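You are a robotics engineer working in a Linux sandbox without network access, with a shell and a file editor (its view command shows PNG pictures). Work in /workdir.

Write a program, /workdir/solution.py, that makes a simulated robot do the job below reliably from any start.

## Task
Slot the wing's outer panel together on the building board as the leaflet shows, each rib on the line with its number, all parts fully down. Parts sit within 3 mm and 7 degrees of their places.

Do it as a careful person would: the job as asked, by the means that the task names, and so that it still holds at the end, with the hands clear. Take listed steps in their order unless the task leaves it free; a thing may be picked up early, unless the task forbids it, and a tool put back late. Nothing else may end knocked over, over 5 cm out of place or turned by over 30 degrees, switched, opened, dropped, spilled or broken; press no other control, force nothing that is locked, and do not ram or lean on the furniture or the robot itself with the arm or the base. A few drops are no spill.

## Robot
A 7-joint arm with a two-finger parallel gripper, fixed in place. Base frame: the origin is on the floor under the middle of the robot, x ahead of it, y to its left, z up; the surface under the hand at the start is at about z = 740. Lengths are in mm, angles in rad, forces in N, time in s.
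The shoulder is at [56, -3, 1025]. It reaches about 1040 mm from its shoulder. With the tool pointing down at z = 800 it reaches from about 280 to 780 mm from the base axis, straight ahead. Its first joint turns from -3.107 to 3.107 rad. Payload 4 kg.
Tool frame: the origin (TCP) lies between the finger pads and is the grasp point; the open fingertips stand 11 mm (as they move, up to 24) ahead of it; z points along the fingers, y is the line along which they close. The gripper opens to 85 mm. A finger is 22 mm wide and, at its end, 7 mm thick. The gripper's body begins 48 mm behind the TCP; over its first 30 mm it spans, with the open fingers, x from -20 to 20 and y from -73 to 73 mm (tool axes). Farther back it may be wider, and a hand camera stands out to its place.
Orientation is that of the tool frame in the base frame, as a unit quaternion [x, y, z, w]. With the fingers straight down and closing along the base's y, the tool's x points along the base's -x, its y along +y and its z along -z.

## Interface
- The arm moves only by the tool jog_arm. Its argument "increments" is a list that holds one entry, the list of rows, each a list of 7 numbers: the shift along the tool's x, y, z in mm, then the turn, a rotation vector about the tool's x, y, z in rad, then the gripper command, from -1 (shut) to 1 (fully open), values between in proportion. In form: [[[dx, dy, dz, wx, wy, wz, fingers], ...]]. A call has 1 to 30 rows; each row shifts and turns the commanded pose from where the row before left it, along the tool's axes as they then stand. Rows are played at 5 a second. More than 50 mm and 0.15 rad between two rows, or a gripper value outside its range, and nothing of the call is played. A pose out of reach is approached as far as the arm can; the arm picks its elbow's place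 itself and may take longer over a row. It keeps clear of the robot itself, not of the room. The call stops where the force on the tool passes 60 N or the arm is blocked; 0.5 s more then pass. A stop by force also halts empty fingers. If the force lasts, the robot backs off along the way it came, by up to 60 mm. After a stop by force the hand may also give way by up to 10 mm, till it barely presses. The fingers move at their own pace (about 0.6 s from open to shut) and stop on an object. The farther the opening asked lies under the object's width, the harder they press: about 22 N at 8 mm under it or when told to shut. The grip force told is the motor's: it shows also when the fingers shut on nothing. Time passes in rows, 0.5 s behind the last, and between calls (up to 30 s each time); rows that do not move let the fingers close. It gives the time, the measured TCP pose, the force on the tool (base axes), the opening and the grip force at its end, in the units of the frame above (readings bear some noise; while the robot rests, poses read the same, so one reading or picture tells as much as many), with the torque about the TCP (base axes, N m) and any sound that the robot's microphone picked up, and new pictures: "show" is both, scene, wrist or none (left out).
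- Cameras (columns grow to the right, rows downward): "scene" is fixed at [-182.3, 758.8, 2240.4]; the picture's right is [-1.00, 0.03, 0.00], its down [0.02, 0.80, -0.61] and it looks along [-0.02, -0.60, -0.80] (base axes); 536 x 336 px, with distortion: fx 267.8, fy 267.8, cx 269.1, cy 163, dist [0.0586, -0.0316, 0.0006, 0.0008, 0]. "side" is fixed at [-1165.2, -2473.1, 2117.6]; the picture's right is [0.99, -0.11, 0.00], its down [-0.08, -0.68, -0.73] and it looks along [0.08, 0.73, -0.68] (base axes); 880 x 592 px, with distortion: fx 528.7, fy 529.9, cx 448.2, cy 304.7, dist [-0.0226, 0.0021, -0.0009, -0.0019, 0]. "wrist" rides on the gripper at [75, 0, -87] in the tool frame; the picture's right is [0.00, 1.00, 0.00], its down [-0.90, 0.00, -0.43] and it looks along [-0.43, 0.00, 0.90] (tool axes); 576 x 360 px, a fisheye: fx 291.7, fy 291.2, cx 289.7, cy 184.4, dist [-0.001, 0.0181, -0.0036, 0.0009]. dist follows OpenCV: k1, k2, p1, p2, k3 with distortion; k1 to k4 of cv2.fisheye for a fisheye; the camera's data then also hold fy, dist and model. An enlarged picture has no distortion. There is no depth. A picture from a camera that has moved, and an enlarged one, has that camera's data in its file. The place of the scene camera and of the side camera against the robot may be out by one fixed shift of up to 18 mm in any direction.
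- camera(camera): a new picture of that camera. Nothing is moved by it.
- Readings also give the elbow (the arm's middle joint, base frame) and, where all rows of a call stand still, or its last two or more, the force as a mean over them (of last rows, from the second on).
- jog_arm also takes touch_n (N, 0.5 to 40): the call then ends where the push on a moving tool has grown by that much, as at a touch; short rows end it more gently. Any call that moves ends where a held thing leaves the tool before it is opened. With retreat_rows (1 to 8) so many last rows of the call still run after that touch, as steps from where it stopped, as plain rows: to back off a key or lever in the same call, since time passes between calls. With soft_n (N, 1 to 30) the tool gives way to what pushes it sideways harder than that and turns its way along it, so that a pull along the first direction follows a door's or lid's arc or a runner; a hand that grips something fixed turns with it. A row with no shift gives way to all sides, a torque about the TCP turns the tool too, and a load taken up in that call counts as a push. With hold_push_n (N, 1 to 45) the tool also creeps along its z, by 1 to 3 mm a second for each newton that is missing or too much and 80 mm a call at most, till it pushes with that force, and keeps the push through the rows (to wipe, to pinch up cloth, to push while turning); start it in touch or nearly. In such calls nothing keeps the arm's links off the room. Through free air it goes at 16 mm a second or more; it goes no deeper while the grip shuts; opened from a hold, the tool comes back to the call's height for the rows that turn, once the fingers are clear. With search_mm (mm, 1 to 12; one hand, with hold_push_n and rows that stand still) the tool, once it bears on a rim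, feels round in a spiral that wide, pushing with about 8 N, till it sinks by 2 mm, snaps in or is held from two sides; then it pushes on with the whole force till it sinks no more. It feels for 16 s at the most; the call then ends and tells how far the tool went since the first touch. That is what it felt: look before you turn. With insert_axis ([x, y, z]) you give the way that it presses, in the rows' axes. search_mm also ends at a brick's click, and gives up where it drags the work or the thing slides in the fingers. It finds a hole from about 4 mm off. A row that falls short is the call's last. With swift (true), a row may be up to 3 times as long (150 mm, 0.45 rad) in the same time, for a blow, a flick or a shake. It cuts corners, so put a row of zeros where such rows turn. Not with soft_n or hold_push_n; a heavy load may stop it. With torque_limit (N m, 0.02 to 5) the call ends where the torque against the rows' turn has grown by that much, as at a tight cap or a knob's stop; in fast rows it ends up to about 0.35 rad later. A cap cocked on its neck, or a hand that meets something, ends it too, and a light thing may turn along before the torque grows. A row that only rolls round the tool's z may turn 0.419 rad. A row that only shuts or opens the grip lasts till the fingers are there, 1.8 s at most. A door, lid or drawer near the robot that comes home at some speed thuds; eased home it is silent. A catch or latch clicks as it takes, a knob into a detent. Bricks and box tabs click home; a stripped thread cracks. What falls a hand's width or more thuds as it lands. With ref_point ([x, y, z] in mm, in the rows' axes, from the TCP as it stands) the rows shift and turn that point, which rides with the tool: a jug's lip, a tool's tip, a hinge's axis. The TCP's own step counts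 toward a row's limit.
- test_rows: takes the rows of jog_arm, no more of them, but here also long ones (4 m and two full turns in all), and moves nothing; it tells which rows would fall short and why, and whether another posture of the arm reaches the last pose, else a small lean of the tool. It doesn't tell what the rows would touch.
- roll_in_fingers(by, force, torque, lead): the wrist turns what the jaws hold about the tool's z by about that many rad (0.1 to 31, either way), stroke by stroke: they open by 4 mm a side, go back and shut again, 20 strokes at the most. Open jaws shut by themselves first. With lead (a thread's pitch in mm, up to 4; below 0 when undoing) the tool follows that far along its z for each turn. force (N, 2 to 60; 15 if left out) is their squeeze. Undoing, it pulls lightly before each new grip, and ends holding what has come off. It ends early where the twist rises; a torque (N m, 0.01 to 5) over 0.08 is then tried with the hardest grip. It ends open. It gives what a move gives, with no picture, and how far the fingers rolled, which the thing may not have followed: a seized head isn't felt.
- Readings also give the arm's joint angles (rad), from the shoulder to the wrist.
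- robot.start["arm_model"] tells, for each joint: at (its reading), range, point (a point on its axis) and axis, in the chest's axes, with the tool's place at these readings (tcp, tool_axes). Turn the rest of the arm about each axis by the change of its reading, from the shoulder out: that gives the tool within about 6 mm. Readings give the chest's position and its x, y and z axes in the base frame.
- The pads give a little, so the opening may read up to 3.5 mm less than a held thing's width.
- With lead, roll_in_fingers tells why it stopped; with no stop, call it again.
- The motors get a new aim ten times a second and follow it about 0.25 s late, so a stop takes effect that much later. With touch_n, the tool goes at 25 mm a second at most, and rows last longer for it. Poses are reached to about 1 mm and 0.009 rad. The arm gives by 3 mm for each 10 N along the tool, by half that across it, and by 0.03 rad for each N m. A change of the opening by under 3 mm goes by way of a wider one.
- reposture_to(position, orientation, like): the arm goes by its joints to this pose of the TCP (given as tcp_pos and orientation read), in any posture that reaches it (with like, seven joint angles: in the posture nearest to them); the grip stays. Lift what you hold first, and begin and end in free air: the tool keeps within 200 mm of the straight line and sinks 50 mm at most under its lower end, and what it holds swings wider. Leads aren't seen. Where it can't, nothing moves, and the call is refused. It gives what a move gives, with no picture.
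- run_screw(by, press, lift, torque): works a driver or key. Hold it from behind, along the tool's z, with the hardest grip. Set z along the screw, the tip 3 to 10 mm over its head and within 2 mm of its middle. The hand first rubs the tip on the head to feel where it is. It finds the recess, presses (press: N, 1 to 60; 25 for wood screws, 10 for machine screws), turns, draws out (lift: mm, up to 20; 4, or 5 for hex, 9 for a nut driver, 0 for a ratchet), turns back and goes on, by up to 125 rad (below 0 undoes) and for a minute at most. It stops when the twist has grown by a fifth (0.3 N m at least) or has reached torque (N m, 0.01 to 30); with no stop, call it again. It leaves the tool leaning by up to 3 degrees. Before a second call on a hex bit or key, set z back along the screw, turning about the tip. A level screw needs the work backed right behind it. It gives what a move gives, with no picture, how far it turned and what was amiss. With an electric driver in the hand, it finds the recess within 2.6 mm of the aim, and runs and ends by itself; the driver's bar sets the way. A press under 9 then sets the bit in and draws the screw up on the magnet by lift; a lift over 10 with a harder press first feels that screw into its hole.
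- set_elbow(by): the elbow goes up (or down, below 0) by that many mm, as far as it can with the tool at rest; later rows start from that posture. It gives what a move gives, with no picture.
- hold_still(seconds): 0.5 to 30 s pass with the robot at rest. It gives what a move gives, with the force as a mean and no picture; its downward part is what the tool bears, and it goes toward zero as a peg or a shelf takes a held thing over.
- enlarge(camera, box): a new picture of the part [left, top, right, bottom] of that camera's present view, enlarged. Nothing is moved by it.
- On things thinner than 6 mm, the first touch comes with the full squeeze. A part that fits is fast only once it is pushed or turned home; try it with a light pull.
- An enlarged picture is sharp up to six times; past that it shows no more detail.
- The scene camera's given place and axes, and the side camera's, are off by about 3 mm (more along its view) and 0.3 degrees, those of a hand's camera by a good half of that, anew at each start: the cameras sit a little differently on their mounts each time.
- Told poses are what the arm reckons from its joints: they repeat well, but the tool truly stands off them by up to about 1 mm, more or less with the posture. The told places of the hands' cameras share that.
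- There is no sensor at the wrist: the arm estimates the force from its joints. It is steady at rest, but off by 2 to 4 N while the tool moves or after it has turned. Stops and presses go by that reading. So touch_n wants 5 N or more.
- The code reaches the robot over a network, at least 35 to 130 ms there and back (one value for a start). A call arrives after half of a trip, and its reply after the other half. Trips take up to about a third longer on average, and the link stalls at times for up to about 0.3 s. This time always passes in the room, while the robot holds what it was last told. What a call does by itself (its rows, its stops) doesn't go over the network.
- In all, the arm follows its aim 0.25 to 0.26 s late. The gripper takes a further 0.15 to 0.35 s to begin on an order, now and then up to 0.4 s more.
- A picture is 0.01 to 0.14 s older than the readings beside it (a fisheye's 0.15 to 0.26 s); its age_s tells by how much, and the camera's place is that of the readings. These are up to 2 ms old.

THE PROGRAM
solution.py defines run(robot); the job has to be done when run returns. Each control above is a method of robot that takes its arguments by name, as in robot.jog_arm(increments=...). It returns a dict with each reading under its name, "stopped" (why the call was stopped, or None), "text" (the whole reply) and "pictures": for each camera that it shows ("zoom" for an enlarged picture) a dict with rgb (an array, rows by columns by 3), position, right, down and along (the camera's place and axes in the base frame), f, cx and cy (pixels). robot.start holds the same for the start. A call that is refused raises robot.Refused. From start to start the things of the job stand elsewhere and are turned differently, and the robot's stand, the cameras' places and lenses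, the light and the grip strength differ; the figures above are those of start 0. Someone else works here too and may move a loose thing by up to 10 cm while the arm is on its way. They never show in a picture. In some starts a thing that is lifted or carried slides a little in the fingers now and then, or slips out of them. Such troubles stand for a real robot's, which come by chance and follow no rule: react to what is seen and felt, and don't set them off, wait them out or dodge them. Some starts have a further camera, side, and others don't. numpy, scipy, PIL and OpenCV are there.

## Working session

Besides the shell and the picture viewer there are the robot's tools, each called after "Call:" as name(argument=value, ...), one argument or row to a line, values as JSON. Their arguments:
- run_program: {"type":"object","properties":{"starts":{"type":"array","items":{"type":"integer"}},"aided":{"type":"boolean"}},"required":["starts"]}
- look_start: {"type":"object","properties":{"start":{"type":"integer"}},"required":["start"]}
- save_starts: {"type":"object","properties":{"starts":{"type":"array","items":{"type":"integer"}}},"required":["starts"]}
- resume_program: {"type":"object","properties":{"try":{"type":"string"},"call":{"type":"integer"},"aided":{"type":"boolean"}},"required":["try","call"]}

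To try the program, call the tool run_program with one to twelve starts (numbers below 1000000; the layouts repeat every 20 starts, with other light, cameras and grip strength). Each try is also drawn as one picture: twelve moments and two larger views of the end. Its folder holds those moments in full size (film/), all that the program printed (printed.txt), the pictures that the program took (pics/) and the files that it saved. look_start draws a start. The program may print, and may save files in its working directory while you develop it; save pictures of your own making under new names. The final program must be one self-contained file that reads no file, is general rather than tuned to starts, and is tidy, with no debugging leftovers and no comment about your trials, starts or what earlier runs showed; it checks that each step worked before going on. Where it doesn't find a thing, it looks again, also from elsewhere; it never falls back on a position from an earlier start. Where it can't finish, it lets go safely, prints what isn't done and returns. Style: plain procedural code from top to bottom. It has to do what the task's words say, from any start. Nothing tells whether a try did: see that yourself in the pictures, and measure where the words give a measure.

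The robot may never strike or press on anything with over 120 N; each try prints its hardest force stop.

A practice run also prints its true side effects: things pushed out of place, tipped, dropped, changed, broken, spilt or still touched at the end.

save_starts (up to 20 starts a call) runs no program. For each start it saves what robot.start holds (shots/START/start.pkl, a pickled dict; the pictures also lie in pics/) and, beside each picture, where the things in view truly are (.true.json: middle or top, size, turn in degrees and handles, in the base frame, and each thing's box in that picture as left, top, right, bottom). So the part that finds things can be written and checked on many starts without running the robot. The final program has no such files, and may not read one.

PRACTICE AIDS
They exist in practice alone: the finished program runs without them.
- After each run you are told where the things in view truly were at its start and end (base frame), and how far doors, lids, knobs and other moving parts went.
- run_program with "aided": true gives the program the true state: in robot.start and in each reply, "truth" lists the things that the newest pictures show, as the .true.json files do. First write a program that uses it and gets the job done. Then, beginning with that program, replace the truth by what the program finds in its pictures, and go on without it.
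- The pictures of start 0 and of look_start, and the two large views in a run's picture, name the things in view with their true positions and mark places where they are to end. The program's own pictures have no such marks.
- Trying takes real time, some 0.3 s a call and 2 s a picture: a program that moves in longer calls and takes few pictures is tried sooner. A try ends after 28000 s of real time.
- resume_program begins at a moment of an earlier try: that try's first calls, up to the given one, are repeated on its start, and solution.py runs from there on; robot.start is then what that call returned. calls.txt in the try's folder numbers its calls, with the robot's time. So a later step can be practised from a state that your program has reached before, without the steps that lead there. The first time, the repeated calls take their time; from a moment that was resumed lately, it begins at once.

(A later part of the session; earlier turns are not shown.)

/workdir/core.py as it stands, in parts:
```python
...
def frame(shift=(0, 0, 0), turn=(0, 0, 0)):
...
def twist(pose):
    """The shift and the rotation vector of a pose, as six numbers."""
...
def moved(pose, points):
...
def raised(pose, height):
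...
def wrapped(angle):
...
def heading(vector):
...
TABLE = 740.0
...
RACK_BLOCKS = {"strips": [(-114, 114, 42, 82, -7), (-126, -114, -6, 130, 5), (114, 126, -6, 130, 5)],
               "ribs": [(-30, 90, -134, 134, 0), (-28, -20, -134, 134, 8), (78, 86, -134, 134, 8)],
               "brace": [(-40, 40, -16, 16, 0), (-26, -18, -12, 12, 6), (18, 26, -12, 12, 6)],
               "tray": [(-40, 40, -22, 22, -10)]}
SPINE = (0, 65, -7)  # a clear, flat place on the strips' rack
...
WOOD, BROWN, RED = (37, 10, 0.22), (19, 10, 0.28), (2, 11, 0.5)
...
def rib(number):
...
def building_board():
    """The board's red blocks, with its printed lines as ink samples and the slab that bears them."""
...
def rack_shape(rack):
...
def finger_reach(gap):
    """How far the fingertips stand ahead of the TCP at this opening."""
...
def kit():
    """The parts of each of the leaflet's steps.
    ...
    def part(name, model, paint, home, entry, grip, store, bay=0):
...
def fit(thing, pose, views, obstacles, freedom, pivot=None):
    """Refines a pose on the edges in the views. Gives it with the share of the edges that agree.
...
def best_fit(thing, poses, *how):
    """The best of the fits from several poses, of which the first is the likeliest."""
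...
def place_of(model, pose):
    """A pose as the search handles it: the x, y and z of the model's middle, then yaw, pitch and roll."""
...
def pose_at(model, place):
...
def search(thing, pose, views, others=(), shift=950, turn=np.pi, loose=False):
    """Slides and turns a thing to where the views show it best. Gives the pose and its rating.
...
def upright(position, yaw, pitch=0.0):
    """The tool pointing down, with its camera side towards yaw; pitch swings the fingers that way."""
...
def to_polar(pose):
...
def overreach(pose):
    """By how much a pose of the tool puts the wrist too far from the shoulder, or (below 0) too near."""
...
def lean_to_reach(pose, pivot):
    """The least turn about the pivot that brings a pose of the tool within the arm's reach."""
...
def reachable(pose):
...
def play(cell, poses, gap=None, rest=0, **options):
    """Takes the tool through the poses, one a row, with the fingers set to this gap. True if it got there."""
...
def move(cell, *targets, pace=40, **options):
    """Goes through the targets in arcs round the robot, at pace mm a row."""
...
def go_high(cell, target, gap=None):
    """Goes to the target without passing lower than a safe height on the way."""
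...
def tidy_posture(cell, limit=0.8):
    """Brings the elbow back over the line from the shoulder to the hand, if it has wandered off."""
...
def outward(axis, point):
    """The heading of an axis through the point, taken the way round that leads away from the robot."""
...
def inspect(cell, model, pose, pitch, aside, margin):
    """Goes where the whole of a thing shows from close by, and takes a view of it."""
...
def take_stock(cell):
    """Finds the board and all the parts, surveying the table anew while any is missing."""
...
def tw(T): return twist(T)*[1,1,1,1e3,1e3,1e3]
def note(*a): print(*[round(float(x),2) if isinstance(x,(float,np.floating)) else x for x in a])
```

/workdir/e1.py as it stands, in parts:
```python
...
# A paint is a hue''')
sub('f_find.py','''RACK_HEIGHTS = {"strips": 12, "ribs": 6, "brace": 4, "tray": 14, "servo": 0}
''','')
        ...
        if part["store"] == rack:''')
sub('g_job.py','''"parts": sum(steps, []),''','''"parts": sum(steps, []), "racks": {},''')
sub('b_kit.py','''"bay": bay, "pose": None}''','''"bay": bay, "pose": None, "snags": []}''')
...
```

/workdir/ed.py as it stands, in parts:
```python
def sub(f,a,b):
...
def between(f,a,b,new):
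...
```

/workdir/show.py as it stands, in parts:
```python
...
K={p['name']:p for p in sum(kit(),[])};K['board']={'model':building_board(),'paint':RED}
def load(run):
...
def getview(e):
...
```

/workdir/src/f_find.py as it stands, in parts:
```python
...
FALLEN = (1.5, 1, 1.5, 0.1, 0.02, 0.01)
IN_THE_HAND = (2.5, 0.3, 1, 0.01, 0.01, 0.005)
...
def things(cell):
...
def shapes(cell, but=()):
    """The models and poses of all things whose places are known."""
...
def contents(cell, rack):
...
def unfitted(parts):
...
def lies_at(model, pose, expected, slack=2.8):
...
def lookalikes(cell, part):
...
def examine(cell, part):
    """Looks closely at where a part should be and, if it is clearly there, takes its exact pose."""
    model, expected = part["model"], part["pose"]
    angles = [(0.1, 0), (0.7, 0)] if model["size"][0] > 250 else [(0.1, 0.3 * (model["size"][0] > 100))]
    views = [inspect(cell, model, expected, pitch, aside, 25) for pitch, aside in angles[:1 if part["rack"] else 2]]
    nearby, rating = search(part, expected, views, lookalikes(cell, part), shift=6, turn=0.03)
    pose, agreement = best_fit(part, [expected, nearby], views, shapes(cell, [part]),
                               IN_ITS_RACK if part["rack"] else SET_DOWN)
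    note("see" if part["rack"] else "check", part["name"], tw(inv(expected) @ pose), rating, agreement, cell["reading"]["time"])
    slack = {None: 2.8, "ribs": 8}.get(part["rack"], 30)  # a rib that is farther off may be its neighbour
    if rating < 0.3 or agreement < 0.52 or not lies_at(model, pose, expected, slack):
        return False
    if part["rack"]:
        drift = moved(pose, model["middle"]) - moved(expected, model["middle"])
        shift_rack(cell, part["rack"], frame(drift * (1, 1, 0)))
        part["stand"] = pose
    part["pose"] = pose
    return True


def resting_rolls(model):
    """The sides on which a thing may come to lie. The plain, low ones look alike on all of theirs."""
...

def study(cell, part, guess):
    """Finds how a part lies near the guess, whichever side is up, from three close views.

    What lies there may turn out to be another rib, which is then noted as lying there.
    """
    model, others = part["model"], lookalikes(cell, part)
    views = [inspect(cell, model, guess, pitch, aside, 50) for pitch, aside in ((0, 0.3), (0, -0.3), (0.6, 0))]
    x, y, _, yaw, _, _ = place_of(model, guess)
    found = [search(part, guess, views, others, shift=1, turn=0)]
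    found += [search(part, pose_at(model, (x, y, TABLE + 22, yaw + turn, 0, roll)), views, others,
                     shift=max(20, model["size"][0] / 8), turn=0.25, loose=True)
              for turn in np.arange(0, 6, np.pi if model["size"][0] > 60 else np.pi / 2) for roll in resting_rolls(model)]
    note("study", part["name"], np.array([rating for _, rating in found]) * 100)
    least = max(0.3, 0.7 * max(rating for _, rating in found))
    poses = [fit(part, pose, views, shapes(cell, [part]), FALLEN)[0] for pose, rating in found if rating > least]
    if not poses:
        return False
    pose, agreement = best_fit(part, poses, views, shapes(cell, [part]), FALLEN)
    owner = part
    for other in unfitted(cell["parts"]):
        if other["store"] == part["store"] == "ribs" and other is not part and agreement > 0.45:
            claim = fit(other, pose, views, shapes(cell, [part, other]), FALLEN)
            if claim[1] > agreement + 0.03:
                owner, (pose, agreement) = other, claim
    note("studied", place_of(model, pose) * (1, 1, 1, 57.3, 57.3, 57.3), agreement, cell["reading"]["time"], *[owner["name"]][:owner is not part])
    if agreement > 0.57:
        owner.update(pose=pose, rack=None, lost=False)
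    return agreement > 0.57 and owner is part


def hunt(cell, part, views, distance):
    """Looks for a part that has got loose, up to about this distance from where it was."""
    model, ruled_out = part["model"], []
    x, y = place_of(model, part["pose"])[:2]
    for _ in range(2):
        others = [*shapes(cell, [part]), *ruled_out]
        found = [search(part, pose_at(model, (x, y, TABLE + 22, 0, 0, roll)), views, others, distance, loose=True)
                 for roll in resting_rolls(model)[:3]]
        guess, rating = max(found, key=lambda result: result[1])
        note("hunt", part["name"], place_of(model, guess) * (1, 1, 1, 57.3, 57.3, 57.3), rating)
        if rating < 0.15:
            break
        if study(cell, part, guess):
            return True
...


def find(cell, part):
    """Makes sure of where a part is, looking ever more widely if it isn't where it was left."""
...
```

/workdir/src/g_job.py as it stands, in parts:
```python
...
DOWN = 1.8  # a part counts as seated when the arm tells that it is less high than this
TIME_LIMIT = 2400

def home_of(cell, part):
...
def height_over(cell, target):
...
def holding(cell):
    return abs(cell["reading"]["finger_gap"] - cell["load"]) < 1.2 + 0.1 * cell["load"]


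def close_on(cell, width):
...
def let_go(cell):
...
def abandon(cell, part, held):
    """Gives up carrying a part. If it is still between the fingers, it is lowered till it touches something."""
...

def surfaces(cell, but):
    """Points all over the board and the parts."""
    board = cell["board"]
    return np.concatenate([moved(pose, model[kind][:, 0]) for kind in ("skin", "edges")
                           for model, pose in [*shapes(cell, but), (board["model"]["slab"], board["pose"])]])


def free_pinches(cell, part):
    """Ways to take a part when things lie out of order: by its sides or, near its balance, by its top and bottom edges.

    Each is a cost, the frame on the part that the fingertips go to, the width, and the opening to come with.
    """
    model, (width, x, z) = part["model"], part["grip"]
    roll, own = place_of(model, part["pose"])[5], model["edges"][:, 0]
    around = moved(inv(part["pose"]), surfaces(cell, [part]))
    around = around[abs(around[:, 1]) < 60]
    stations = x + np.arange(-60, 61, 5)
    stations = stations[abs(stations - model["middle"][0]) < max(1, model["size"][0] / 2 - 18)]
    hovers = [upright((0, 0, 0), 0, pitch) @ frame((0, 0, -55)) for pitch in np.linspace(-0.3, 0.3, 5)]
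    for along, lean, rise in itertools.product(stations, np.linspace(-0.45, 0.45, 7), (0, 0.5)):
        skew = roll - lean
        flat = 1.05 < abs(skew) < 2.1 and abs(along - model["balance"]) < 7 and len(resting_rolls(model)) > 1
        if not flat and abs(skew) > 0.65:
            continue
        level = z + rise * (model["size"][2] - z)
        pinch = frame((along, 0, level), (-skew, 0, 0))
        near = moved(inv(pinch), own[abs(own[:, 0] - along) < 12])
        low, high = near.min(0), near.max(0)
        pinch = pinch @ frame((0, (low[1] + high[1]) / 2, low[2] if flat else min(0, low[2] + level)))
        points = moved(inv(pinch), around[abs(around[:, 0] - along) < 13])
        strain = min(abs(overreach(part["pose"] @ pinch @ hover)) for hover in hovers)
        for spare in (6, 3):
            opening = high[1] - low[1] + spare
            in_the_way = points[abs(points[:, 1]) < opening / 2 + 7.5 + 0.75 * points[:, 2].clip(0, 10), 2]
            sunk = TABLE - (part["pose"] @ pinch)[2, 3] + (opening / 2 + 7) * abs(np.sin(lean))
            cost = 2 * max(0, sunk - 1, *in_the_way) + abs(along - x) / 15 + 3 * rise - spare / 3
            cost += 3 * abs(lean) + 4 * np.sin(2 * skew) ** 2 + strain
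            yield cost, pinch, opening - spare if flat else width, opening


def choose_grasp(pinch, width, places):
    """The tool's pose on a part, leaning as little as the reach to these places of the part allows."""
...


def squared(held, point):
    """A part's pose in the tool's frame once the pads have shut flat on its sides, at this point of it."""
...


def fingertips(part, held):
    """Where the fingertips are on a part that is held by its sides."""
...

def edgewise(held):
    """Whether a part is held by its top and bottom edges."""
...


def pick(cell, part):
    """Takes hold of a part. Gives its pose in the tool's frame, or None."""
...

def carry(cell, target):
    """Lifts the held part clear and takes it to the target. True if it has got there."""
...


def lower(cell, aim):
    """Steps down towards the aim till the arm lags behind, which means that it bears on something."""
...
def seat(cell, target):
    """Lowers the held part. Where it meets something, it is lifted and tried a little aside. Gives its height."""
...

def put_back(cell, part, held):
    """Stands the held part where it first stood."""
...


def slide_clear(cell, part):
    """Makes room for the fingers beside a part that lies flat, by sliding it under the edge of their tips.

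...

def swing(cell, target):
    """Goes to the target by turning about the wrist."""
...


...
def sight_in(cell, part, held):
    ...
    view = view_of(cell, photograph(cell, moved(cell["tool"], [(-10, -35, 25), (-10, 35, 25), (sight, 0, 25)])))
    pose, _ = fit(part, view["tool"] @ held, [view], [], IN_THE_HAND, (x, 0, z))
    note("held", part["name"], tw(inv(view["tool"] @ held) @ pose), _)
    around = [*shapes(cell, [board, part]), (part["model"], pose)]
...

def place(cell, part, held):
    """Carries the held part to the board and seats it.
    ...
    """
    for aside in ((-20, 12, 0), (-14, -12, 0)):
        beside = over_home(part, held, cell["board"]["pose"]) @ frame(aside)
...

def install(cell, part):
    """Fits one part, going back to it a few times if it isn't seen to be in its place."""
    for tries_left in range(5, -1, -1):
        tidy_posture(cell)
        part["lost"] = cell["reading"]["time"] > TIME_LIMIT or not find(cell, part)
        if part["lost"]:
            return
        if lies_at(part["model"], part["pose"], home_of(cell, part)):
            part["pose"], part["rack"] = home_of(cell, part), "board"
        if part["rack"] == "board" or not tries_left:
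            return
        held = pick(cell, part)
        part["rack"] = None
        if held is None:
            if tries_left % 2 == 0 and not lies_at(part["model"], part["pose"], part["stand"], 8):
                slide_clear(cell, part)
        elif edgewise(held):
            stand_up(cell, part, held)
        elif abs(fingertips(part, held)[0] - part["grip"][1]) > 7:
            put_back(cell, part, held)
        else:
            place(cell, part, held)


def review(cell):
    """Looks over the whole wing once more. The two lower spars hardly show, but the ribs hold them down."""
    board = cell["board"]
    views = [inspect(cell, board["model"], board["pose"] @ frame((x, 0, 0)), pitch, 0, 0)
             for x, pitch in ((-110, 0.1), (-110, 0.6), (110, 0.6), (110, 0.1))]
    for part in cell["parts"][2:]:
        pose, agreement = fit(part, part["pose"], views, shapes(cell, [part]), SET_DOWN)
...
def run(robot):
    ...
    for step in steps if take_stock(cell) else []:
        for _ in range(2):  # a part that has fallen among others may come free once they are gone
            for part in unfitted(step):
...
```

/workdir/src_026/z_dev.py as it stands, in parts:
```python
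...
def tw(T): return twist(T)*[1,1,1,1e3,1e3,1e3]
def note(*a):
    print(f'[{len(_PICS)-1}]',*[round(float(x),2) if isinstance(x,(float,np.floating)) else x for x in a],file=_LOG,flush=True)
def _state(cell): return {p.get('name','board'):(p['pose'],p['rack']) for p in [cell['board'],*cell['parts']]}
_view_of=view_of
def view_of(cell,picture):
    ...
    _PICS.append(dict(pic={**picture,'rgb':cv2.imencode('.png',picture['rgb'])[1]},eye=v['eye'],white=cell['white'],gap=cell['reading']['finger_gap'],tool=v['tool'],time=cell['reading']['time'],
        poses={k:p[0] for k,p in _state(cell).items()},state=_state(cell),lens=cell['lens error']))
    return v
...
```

View /workdir/pics/a.png

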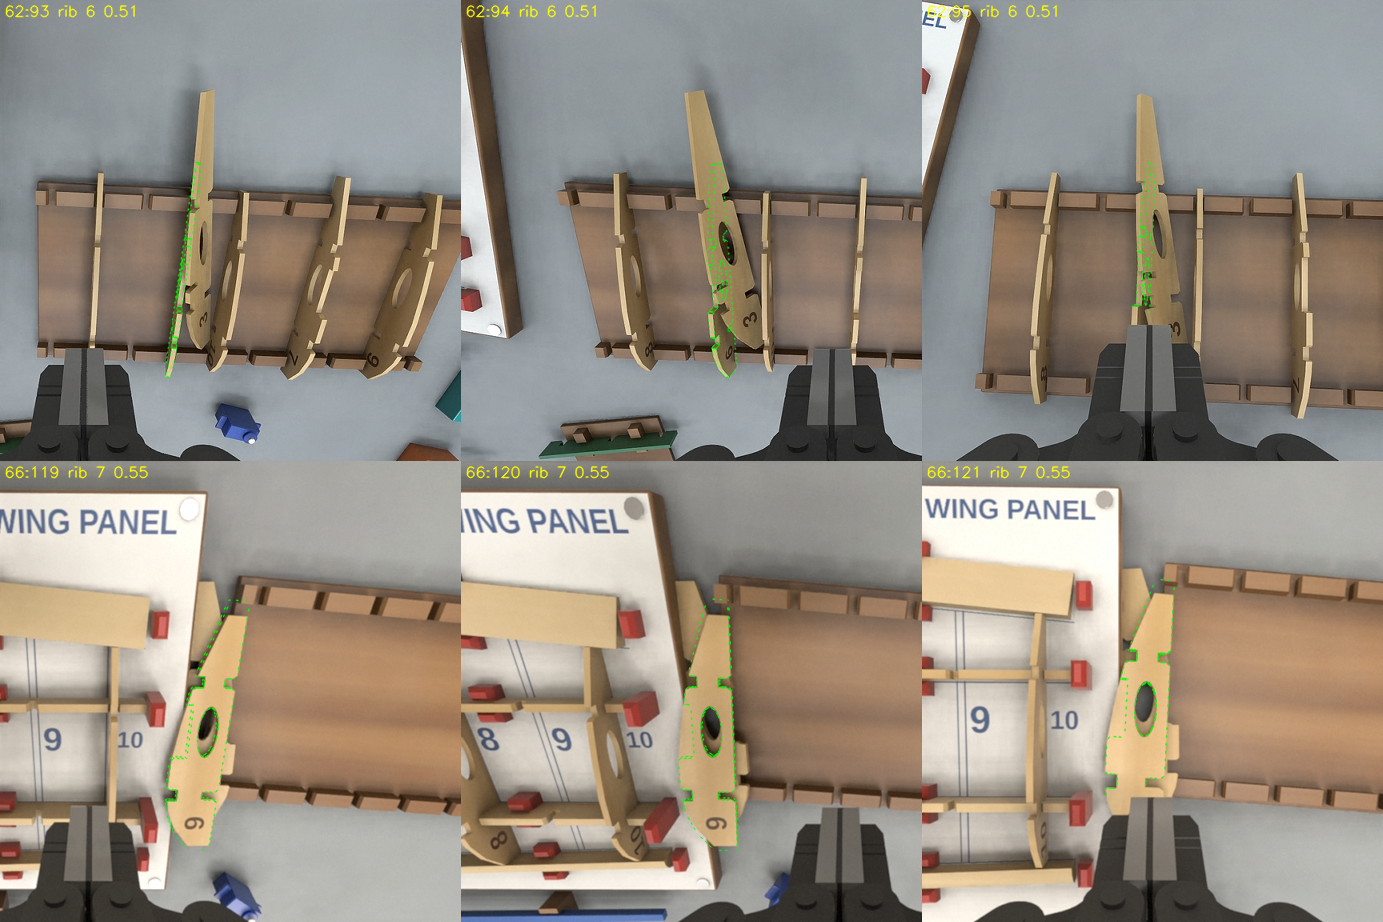

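```bash
cd /workdir && cat > e2.py <<'E'
from ed import *
between('f_find.py','def study','def hunt','''def teetering(model, pose):
    """The angle by which a thing is off lying on one of its faces."""
    return np.arccos(min(1, (-model["skin"][:, 1] @ pose[2, :3]).max()))


def likely_poses(cell, part, guess, views):
    """Poses near the guess that suit the views. A long strip may roll over as it falls, but won't swap its ends."""
    model, others = part["model"], lookalikes(cell, part)
    (x, y, _, yaw, _, _), length = place_of(model, guess), model["size"][0]
    yaws = yaw + np.arange(0, 6, np.pi if length > 60 else np.pi / 2)
    if length > 250:
        yaws = yaws[np.cos(yaws - heading(part["pose"][:3, 0])) >= 0]
    found = [search(part, part["pose"], views, others, shift=1, turn=0)]
    found += [search(part, pose_at(model, (x, y, TABLE + 22, yaw, 0, roll)), views, others,
                     shift=max(20, length / 8), turn=0.25, loose=True) for yaw in yaws for roll in resting_rolls(model)]
    note("study", part["name"], np.array([rating for _, rating in found]) * 100)
    least = max(0.3, 0.7 * max(rating for _, rating in found))
    return [pose for pose, rating in found if rating > least]


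def study(cell, part, guess):
    """Finds how a part lies near the guess, whichever side is up, from three close views.

    What lies there may turn out to be another rib, which is then noted as lying there.
    """
    model = part["model"]
    angles = ((0, 0.2), (0.4, -0.2), (0.8, 0)) if model["size"][0] > 250 else ((0, 0.3), (0, -0.3), (0.6, 0))
    views = [inspect(cell, model, guess, pitch, aside, 50) for pitch, aside in angles]
    how = views, shapes(cell, [part]), FALLEN
    fits = [fit(part, fit(part, pose, *how)[0], *how) for pose in likely_poses(cell, part, guess, views)]
    pose, agreement = max(fits, key=lambda result: result[1] - 0.25 * teetering(model, result[0]), default=(guess, 0))
    owner = part
    for other in unfitted(cell["parts"]):
        if other["store"] == part["store"] == "ribs" and other is not part and agreement > 0.45:
            claim = fit(other, pose, views, shapes(cell, [part, other]), FALLEN)
            if claim[1] > agreement + 0.03:
                owner, (pose, agreement) = other, claim
    note("studied", place_of(model, pose) * (1, 1, 1, 57.3, 57.3, 57.3), agreement, cell["reading"]["time"])
    note(*["claimed", owner["name"]] if owner is not part else [])
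    if agreement > 0.56:
        owner.update(pose=pose, rack=None, lost=False)
    return agreement > 0.56 and owner is part


''')
sub('f_find.py','''[(0.1, 0), (0.7, 0)] if''','''[(0.1, 0), (0.8, 0)] if''')
sub('g_job.py','1.2 + 0.1 * cell["load"]','1.2 + 0.15 * cell["load"]')
sub('g_job.py','TIME_LIMIT = 2400','TIME_LIMIT = 3600')
between('g_job.py','def surfaces','def choose_grasp','''def surfaces(cell, but):
    """Points all over the board, the racks and the parts."""
    board = cell["board"]
    solids = [*shapes(cell, but), (board["model"]["slab"], board["pose"]),
              *((rack_shape(rack), cell["racks"][rack]) for rack in RACK_BLOCKS)]
    return np.concatenate([moved(pose, model[kind][:, 0]) for model, pose in solids for kind in ("skin", "edges")])


def slender(model):
    return model["size"][2] > 2 * model["size"][1]


def sequel(part, along, skew):
    """What to do with a part that is pinched at this place along it and rolled by skew in the fingers, and at what cost."""
    model = part["model"]
    off_grip, off_balance = abs(along - part["grip"][1]), abs(along - model["balance"])
    askew = 4 * np.sin(2 * skew) ** 2
    if abs(skew) < 0.65:
        return (place, askew + off_grip / 15) if off_grip < 7 else (put_back, askew + 2 + off_grip / 30)
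    if not slender(model):
        return lay_out, 2 + 6 * abs(skew) + off_balance / 30
    if 1.05 < abs(skew) < 2.1 and off_balance < 7:
        return stand_up, askew + 2 + off_balance / 15
    return lay_out, askew + 5 + off_balance / 30


def free_pinches(cell, part):
    """The ways to take a part that leave the fingers room, when things lie out of order.

    Each is a cost, the frame on the part that the fingertips go to, the width, the opening to come with, and the sequel.
    """
    model, (width, x, z) = part["model"], part["grip"]
    roll, own = place_of(model, part["pose"])[5], model["edges"][:, 0]
    around = moved(inv(part["pose"]), surfaces(cell, [part]))
    around = around[abs(around[:, 1]) < 120]
    stations = x + np.arange(-100, 101, 5)
    stations = stations[abs(stations - model["middle"][0]) < (model["size"][0] / 2 - 3 if model["size"][0] > 60 else 1)]
    hovers = [upright((0, 0, 0), 0, pitch) @ frame((0, 0, -55)) for pitch in np.linspace(-0.3, 0.3, 5)]
    for along, lean in itertools.product(stations, np.linspace(-0.6, 0.6, 9)):
        skew = wrapped(roll - lean)
        then, effort = sequel(part, along, skew)
        turned = frame((along, 0, 0), (-skew, 0, 0))
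        near = moved(inv(turned), own[abs(own[:, 0] - along) < 12])
        (_, left, bottom), (_, right, top) = near.min(0), near.max(0)
        depth = max(7, top - bottom - z) if abs(skew) < 0.65 else min(14, top - bottom)
        crown = turned @ frame((0, (left + right) / 2, top))
        spot, points = (part["pose"] @ crown)[:3, 3], moved(inv(crown), around[abs(around[:, 0] - along) < 13])
        strain = min(abs(overreach(part["pose"] @ crown @ frame((0, 0, -depth)) @ hover)) for hover in hovers)
        effort += 3 * abs(lean) + strain + sum(10 * np.exp(-(norm(spot[:2] - snag) / 30) ** 2) for snag in part["snags"])
        squares = abs(skew) < 0.65 or slender(model) and abs(np.tan(skew)) < 1
        for bite, spare in itertools.product((depth, min(depth, 10), min(depth, 5)), (6, 3)):
            opening, heights = right - left + spare, points[:, 2] + bite
            flanks = opening / 2 + np.interp(heights, (0, 10, 38, 86), (7.5, 15, 20, 60))
            sunk = TABLE - spot[2] + bite * np.cos(lean) + (opening / 2 + 7) * abs(np.sin(lean))
            overlap = heights[abs(points[:, 1]) < flanks].max(initial=max(0, sunk - 1))
            if overlap < min(6, bite - 1) and strain < 12:
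                yield (effort + 2 * overlap + 5 * (1 - bite / depth) - spare / 3, crown @ frame((0, 0, -bite)),
                       width if squares else right - left, opening, then)


''')
between('g_job.py','def edgewise','def carry','''def pick(cell, part, pinch, width, opening, then):
    """Takes hold of a part. Gives its pose in the tool's frame, or None."""
    places = [part["pose"]]
    if then is place:
        places.append(home_of(cell, part) @ frame(pinch[:3, 3]) @ inv(pinch))
    target = part["pose"] @ choose_grasp(pinch, width, places)
    if not move(cell, target @ frame((0, 0, -35)), gap=opening):
        tidy_posture(cell, 0)
        return None
    for _ in range(2):
        if move(cell, target, pace=5, touch_n=12):
            break
    note("grasp", tw(inv(target) @ cell["tool"])[:3], then.__name__, twist(pinch)[:4], opening)
    if height_over(cell, target) > (2.5 if part["rack"] else 5) or not close_on(cell, width):
        note("missed", cell["reading"]["finger_gap"])
        play(cell, [], gap=opening, rest=4)
        move(cell, target @ frame((0, 0, -45)), pace=15)
        return None
    held = inv(cell["tool"]) @ part["pose"]
    return squared(held, pinch[:3, 3] * (1, 0, 1)) if width == part["grip"][0] else held


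''')
between('g_job.py','def put_back','def swing','''def change_bay(cell, part):
    """Gives a rib the empty bay that is farthest from any other loose part."""
    def room(other):
        return min((norm((other["stand"] - loose["pose"])[:2] @ (25, 0, 0, 1))
                    for loose in contents(cell, None) if loose is not part), default=0)

    other = max([part, *(rib for rib in contents(cell, "board")[1:] if rib["store"] == "ribs")], key=room)
    part["stand"], other["stand"] = other["stand"], part["stand"]


def put_back(cell, part, held):
    """Stands the held part in its rack."""
    if part["store"] == "ribs":
        change_bay(cell, part)
    target = raised(part["stand"], max(0, -fingertips(part, held)[2])) @ inv(held)
    if carry(cell, reachable(raised(target, 35))):
        seat(cell, reachable(target))
        note("put back", height_over(cell, target))
        part["pose"] = part["stand"]
        let_go(cell)
    else:
        abandon(cell, part, held)


def lay_out(cell, part, held):
    """Lays the held part on the strips' rack, where there is room to take it better.

    The hand leans so that a slender part comes to lie flat, and a stout one rolls towards its foot.
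    """
    model, rack = part["model"], cell["racks"]["strips"]
    skew = place_of(model, upright((0, 0, 0), 0) @ held)[5]
    roll = np.sign(skew) * max(abs(skew) - 0.7, slender(model) * np.pi / 2)
    spot = part["stand"][:3, 3] if part["store"] == "strips" else moved(rack, SPINE)
    poses = [pose_at(model, (*spot, heading(rack[:3, 0]) + turn, 0, roll)) for turn in (0, np.pi)]
    pose = min(poses, key=lambda pose: awkwardness([pose @ inv(held)]))
    pose = raised(pose, spot[2] - moved(pose, model["corners"])[:, 2].min())
    target = lean_to_reach(raised(pose @ inv(held), 20), spot) @ pose @ inv(held)
    if carry(cell, reachable(raised(target, 40))):
        move(cell, raised(target, lower(cell, target) + 1))
        note("laid", height_over(cell, target), roll)
        part["pose"] = pose
        let_go(cell)
    else:
        abandon(cell, part, held)


def slide_clear(cell, part):
    """Makes room for the fingers beside a part that lies flat, by sliding it under the edge of their tips.

    It goes away from what is nearest. Gives False if there is no way for it to go.
    """
    model, pose = part["model"], part["pose"]
    spot = moved(pose, (model["balance"], *model["middle"][1:]))
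    across = frame(spot, (0, 0, outward(np.cross(pose[:3, 0], (0, 0, 1)), spot)))
    own = moved(inv(across) @ pose, model["edges"][abs(model["edges"][:, 0, 0] - model["balance"]) < 8, 0])
    half, _, top = own.max(0)
    around = moved(inv(across), surfaces(cell, [part]))
    walls = around[(abs(around[:, 1]) < 18) & (around[:, 2] > 0), 0]
    room = {side: min(side * walls[side * walls > 0], default=99) - half for side in (-1, 1)}
    way = max(room, key=room.get)
    shift = min(24 - room[-way], (room[way] - room[-way]) / 2)
    note("slide", np.array([0, 0, -top]), np.array([0, 0, top]), room[-way], room[way])
    if top > 8 or shift < 3:
        return False
    target = across @ upright((0, 0, top), 0, 0.35 * way) @ frame((11 * way, 0, -finger_reach(0)))
    target = lean_to_reach(raised(target, 35), spot) @ target
    go_high(cell, raised(target, 35), gap=0)
    height = lower(cell, raised(target, -3)) - 3
    if height < 3:
        pressed, slide = raised(target, height - 2.5), frame(way * shift * across[:3, 0])
        move(cell, pressed, slide @ pressed, pace=3, touch_n=20)
        part["pose"], part["snags"] = slide @ pose, []
    move(cell, raised(cell["aim"], 35), pace=15)
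    for rack in ("strips", "ribs"):  # a rack may have slid along
        for other in contents(cell, rack)[:1]:
            find(cell, other)
    return True


''')
between('g_job.py','def choose_grasp','def squared','''def awkwardness(poses):
    """How ill these poses of the tool suit the arm's reach and the turn of its wrist."""
    return sum(abs(overreach(raised(pose, 30))) for pose in poses) + 20 * max(abs(to_polar(pose)[3]) for pose in poses)


def choose_grasp(pinch, width, places):
    """The tool's pose on a part, leaning as little as the reach to these places of the part allows."""
    options = []
    for yaw, pitch in itertools.product((0, np.pi), np.arange(-0.3, 0.31, 0.02)):
        grasp = pinch @ upright((0, 0, 0), yaw, pitch) @ frame((0, 0, -finger_reach(width)))
        options.append((awkwardness([pose @ grasp for pose in places]) + 150 * abs(pitch), grasp))
    return min(options, key=lambda option: option[0])[1]


''')
sub('g_job.py','''    pose, _ = fit(part, view["tool"] @ held, [view], [], IN_THE_HAND, (x, 0, z))
''','''    slid = [raised(view["tool"] @ held, -slip) for slip in np.arange(0, part["model"]["size"][2] - z - 2, 3)]
    pose, _ = best_fit(part, slid, [view], [], IN_THE_HAND, (x, 0, z))
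''')
sub('g_job.py','''    for aside in ((-20, 12, 0), (-14, -12, 0)):''','''    inward = np.sign(90 - part["home"][1, 3])
    for aside in ((-20, 12 * inward, 0), (-14, -12 * inward, 0)):''')
between('g_job.py','def install','def review','''def install(cell, part):
    """Fits one part, going back to it a few times if it isn't seen to be in its place."""
    width, x, z = part["grip"]
    for tries_left in range(8, -1, -1):
        tidy_posture(cell)
        part["lost"] = cell["reading"]["time"] > TIME_LIMIT or not find(cell, part)
        if part["lost"]:
            return
        if lies_at(part["model"], part["pose"], home_of(cell, part)):
            part["pose"], part["rack"] = home_of(cell, part), "board"
        if part["rack"] == "board" or not tries_left:
            return
        ways = list(free_pinches(cell, part)) if contents(cell, None) else [(0, frame((x, 0, z)), width, width + 6, place)]
        if not ways or len(part["snags"]) >= 2:
            note("no free pinch")
            if not part["rack"] and not hemmed_in(cell, part) and slide_clear(cell, part):
                continue
            if not ways:
                return
        _, pinch, *how, then = min(ways, key=lambda way: way[0])
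        held = pick(cell, part, pinch, *how, then)
        part["rack"] = None
        if held is None:
            part["snags"].append((part["pose"] @ pinch)[:2, 3])
        else:
            part["snags"] = []
            then(cell, part, held)


''')
sub('g_job.py','''def slide_clear(cell, part):''','''def hemmed_in(cell, part):
    """Whether a part lies against ribs that are still in their rack, and so may come free as they go."""
    middle = moved(part["pose"], part["model"]["middle"])
    return any(abs(moved(inv(rib["pose"]), middle)[1]) < 30 for rib in contents(cell, "ribs") if part["store"] == "ribs")


def slide_clear(cell, part):''')
sub('g_job.py','for _ in range(2):  # a part that','for _ in range(3):  # a part that')
E
python3 e2.py; ./build.sh; cat > o4.py <<'E'
from show import *
from multiprocessing import Pool
import io,contextlib
def mkcell(e,P=None):
    c={'parts':sum(kit(),[]),'board':{'model':building_board(),'paint':RED,'home':np.eye(4)},'reading':{'time':0}}
    for t in things(c): t['pose'],t['rack']=e['state'][t.get('name','board')]
    if 'racks' in e:
        c['racks']=e['racks']
        for p in c['parts']: p.update(e['more'][p['name']])
    elif P:
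        S=[q for q in P if all(p is not None for p,_ in q['state'].values())][0]['state']
        c['racks']={'strips':S['main spar'][0],'brace':S['brace'][0],'tray':S['servo tray'][0],'servo':S['servo'][0],'ribs':np.mean([S[f'rib {k}'][0] for k in range(1,11)],0)}
        for q in P:
            r=[k for k,(p,r) in q['state'].items() if r=='ribs' and p is not None]
            if r: ch=q['state'][r[-1]][0]@inv(S[r[-1]][0])
            if q is e: break
        c['racks']['ribs']=ch@c['racks']['ribs']
        for p in c['parts']: p['stand']=(ch if p['store']=='ribs' else np.eye(4))@S[p['name']][0]
    return c
def one(a):
    run,n,name,*g=a.split(':');n=int(n);P,F=load(run);c=mkcell(P[n],P);part=[p for p in c['parts'] if p['name']==name][0]
    it=iter([getview(P[k]) for k in (n-2,n-1,n)]);core.inspect=lambda *a:next(it)
    fs=[f for f in F if f[0]==n];guess=max(fs,key=lambda f:f[4])[2] if fs else part['pose']
    if g: guess=pose_at(part['model'],np.array(eval(g[0]))/(1,1,1,57.3,57.3,57.3))
    o=io.StringIO()
    with contextlib.redirect_stdout(o): ok=study(c,part,guess)
    s=a+' '+' '.join(o.getvalue().split('studied')[1].split())
    if ok:
        t1=time.time();W=sorted(free_pinches(c,part),key=lambda w:w[0])
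        for w in W[:1]: s+=f'\n     c{w[0]:.1f} {twist(w[1])[:4].round(1)} w{w[2]:.1f} o{w[3]:.1f} {w[4].__name__} {len(W)} {time.time()-t1:.1f}s'
    return s
if __name__=='__main__':
    with Pool(2) as p: print('\n'.join(p.map(one,sys.argv[1:],1)))
E
export OMP_NUM_THREADS=1; python3 o4.py "026_start112:103:rib 1" "026_start112:39:rib 1" "026_start101:110:rib 2" "026_start101:77:rib 5" "026_start101:83:rib 5" "026_start110:62:rib 8" "024_start74:35:trailing edge" "026_start108:43:trailing edge" "026_start108:36:trailing edge" "026_start103:36:trailing edge" "026_start102:33:trailing edge" "026_start103:43:trailing edge" "014_start1:73:rear spar" "014_start5:55:main spar" "026_start106:69:brace" "017_start62:95:rib 3:545,-183,765,11,0,0" "017_start64:44:leading edge" "014_start2:59:servo"
```

```text
026_start112:103:rib 1 [ 555.09 34.79 759.02 23.67 3.64 -170.35] 0.8 0
     c4.5 [65.   0.4 13.9  3. ] w3.0 o12.8 lay_out 570 0.3s
026_start112:39:rib 1 [556.48 24.43 758.75 24.4 8.17 -65.91] 0.84 0
     c4.9 [55.   3.  12.3  1.5] w25.5 o31.5 lay_out 392 0.3s
026_start101:110:rib 2 [722.47 272.37 768.01 39.04 0.09 -16.62] 0.9 0
     c1.7 [30.  -0.6 19.   0.1] w3.0 o13.0 place 1240 0.3s
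026_start101:77:rib 5 [614.03 441.48 741.35 49.51 0.03 -90.43] 0.81 0
     c4.9 [85.   1.6  9.   1.6] w18.1 o24.1 lay_out 150 0.4s
026_start101:83:rib 5 [630.01 428.58 741.73 43.96 0.04 -90.42] 0.81 0
     c4.4 [70.   1.6 11.2  1.6] w22.4 o28.4 lay_out 304 0.4s
026_start110:62:rib 8 [472.42 469.86 755.92 41.01 0.02 -87.85] 0.8 0
     c5.3 [60.   2.2 12.2  1.7] w24.0 o30.0 lay_out 245 0.3s
024_start74:35:trailing edge [481.29 615.2 762.68 -46.93 -0.93 10.69] 0.82 0
     c0.4 [ 0.  -0.2 -0.9 -0. ] w22.0 o28.3 place 651 0.4s
026_start108:43:trailing edge [ 526.9 738.74 740.68 -50.73 0.23 -164.52] 0.88 0
026_start108:36:trailing edge [ 515.12 731.19 751.73 -54.74 -2.23 -174.66] 0.96 0
     c25.1 [-85.    0.1   1.3  -2.8] w21.8 o24.8 lay_out 12 0.3s
026_start103:36:trailing edge [317.14 676.84 762.05 -57.3 -3.02 -11.59] 0.94 0
     c-0.8 [0.  0.1 0.1 0.1] w22.0 o28.1 place 967 0.4s
026_start102:33:trailing edge [628.26 174.05 760.31 -95.13 -0.08 -0.94] 0.65 0
     c-1.6 [ 0.   0.  -0.3  0. ] w22.0 o28.1 place 821 0.4s
026_start103:43:trailing edge [283.76 673.15 759.56 -49.87 -0.14 -6.3 ] 0.73 0
     c-0.7 [0.  0.1 0.7 0.1] w22.0 o28.2 place 803 0.3s
014_start1:73:rear spar [ 351.52 498.01 760.68 -43.73 0.02 -178.31] 0.57 0
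     c3.9 [0.  0.1 9.9 3.1] w4.0 o10.4 lay_out 1380 0.4s
014_start5:55:main spar [221.7 552.96 763.21 -45.24 -0.08 0.46] 0.72 0
     c-2.0 [ 0. -0.  3. -0.] w4.0 o10.1 place 2012 0.4s
026_start106:69:brace [474.06 281.59 741.51 123.6 0.1 -89.02] 0.95 0
     c17.8 [-45.    1.    7.7   1.3] w16.1 o22.1 lay_out 8 0.3s
017_start62:95:rib 3:545,-183,765,11,0,0 [ 547. -180.71 765.09 19.68 -5.05 -39.52] 0.92 0
     c3.7 [25.  -0.9 24.   0.1] w3.0 o11.6 place 736 0.2s
017_start64:44:leading edge [304.87 452.88 762.26 -43. 0.12 -0.27] 0.88 0
     c1.7 [0.  0.3 7.2 0.2] w10.0 o17.1 place 315 0.2s
014_start2:59:servo [ 400.92 -231.35 745.36 -28.26 0.49 90.24] 0.61 0
     c0.1 [ 0.  -6.  16.  -1.6] w30.0 o36.0 stand_up 44 0.1s
```

```bash
cd /workdir && cat > e2.py <<'E'
from ed import *
sub('g_job.py','if overlap < min(6, bite - 1) and strain < 12:','if overlap < (min(6, bite - 2) if squares else 2) and strain < 12:')
sub('z_dev.py',"lens=cell['lens error']))","lens=cell['lens error'],racks=dict(cell['racks']),more={p['name']:{k:p[k][:] if k=='snags' else p[k] for k in('stand','snags','lost') if k in p} for p in cell['parts']}))")
sub('z_dev.py',"def note(*a):\n","def note(*a):\n    if not a: return\n")
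E
python3 e2.py; ./build.sh; cat > q9.py <<'E'
from o4 import *
import glob
def one(run):
    P,F=load(run);c=mkcell(P[9]);c['racks']={};S=P[16]['state'];c['board']['pose']=None
    for t in c['parts']: t['pose']=None
    V=[getview(P[n]) for n in range(4)]
    g,r=search(c['board'],frame((0,0,TABLE+14)),V);s=f'{run} board {r:.2f} {norm((g-S["board"][0])[:3,3]):.0f} |'
    c['board']['pose']=S['board'][0]
    for v in V: v['board']=c['board']
    o=[];core.note=lambda *a:None;k=[9]
    def loc(cell,thing,pose,views,others):
        k[0]+=1;g,r=search(thing,pose,views,others);f=[f for f in F if f[0]==k[0]][0];v=getview(P[k[0]]);g2,r2=search(thing,pose,[v],others)
        m=thing['model']['middle'];o.append(f'{r:.2f}/{norm(moved(g,m)-moved(f[3],m)):.0f} {r2:.2f}/{norm(moved(g2,m)-moved(f[3],m)):.0f}');return f[3],v
    core.locate=loc;core.survey=lambda *a:V;take_stock(c)
    s+=' | '.join(o)+f' ribs {max(norm((p["pose"]-S[p["name"]][0])[:3,3]) for p in c["parts"][4:14]):.1f}\n    '
    for n in sorted({f[0] for f in F}):
        fs=[f for f in F if f[0]==n]
        if len(fs)==2 and fs[1][1]=='board' and fs[0][1]:
            f=fs[0];p=K[f[1]];_,x,z=p['grip'];v=getview(P[n])
            T,a=best_fit(p,[raised(f[2],-d) for d in np.arange(0,p['model']['size'][2]-z-2,3)],[v],[],IN_THE_HAND,(x,0,z));d=tw(inv(f[2])@T)
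            if d[2]<-1.5: s+=f'[{n}]{f[1]} x{d[0]:.1f} z{d[2]:.1f} {f[4]:.2f}>{a:.2f}; '
    return s
if __name__=='__main__':
    with Pool(2) as p: print('\n'.join(p.map(one,[d[5:] for d in sorted(glob.glob('runs/026*'))],1)))
E
time OMP_NUM_THREADS=1 python3 q9.py; python3 sb.py 3 1.1 014_start1:71-73
```

```text
026_start100 board 0.44 1 |0.66/1 0.79/1 | 0.39/1 0.60/1 | 0.61/2 1.10/0 | 0.86/2 1.24/0 | 0.50/12 0.70/0 ribs 0.0
    [16]main spar x0.8 z-2.0 0.70>0.79; [20]rear spar x1.0 z-1.8 0.72>0.82; [35]rib 2 x-0.3 z-3.0 0.83>0.94; [59]rib 10 x0.1 z-17.3 0.85>0.98; [60]rib 10 x-1.5 z-12.5 0.70>0.80; [72]top spar x0.0 z-2.3 0.90>0.97; [76]thin spar cap x0.0 z-2.1 0.92>1.00; 
026_start101 board 0.68 3 |0.65/4 0.81/1 | 0.39/3 0.60/1 | 0.62/2 1.08/0 | 0.79/3 1.24/1 | 0.56/3 0.56/1 ribs 0.0
    [16]main spar x1.5 z-2.8 0.75>0.81; [67]rib 4 x0.2 z-2.0 0.84>0.90; 
026_start102 board 0.51 1 |0.65/0 0.76/1 | 0.42/1 0.58/1 | 0.50/7 0.98/0 | 0.80/2 1.01/1 | 0.67/2 0.75/0 ribs 0.0
    [24]leading edge x-0.0 z-3.7 0.88>0.97; [38]rib 2 x-0.7 z-1.8 0.89>0.95; [57]rib 8 x-0.8 z-3.9 0.84>0.90; [58]rib 8 x-0.6 z-6.9 0.81>0.98; 
026_start103 board 0.58 1 |0.64/4 0.81/0 | 0.34/2 0.58/1 | 0.77/3 1.08/0 | 0.80/4 1.25/0 | 0.46/3 0.67/1 ribs 0.0
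    [20]rear spar x0.9 z-2.0 0.76>0.83; [48]rib 2 x-0.5 z-5.9 0.91>0.99; [49]rib 2 x0.1 z-5.0 0.84>0.91; [52]rib 3 x-0.1 z-5.5 0.76>0.95; 
026_start104 board 0.51 3 |0.72/1 0.86/1 | 0.43/1 0.61/1 | 0.60/2 0.98/1 | 0.90/1 1.26/1 | 0.67/2 0.79/0 ribs 0.0
    
026_start105 board 0.66 3 |0.69/1 0.79/1 | 0.39/2 0.59/1 | 0.54/2 1.14/0 | 0.94/1 1.25/0 | 0.57/2 0.71/1 ribs 0.0
    [44]rib 5 x-0.1 z-1.7 0.90>0.95; 
026_start106 board 0.68 2 |0.74/1 0.87/1 | 0.41/1 0.61/1 | 0.85/2 1.05/0 | 0.90/2 1.27/0 | 0.63/1 0.65/1 ribs 0.0
    [16]main spar x0.0 z-2.8 0.73>0.85; 
026_start107 board 0.42 2 |0.68/1 0.77/1 | 0.33/1 0.58/1 | 0.36/0 1.03/0 | 0.66/0 1.25/0 | 0.54/2 0.77/0 ribs 0.0
    [62]brace x0.1 z-2.6 0.92>1.00; 
026_start108 board 0.35 5 |0.62/1 0.80/0 | 0.30/2 0.57/1 | 0.38/2 0.89/0 | 0.70/1 1.23/1 | 0.35/3 0.64/0 ribs 0.0
    
026_start110 board 0.49 3 |0.70/2 0.77/0 | 0.32/2 0.58/1 | 0.47/5 1.11/0 | 0.91/3 1.21/1 | 0.46/1 0.24/4 ribs 0.0
    
026_start112 board 0.62 2 |0.63/1 0.79/0 | 0.45/2 0.59/1 | 0.62/1 1.14/0 | 0.85/1 1.26/1 | 0.65/2 0.66/1 ribs 0.0
    [55]rib 2 x-0.3 z-1.9 0.85>0.92; [58]rib 3 x-0.6 z-5.4 0.72>0.95; 
026_start114 board 0.45 1 |0.67/1 0.76/0 | 0.33/1 0.56/1 | 0.32/0 1.04/0 | 0.64/2 1.23/1 | 0.33/0 0.69/1 ribs 0.0
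    [32]rib 1 x-0.1 z-2.1 0.80>0.92; 
real	3m26.870s
user	6m28.570s
sys	0m5.193s
```

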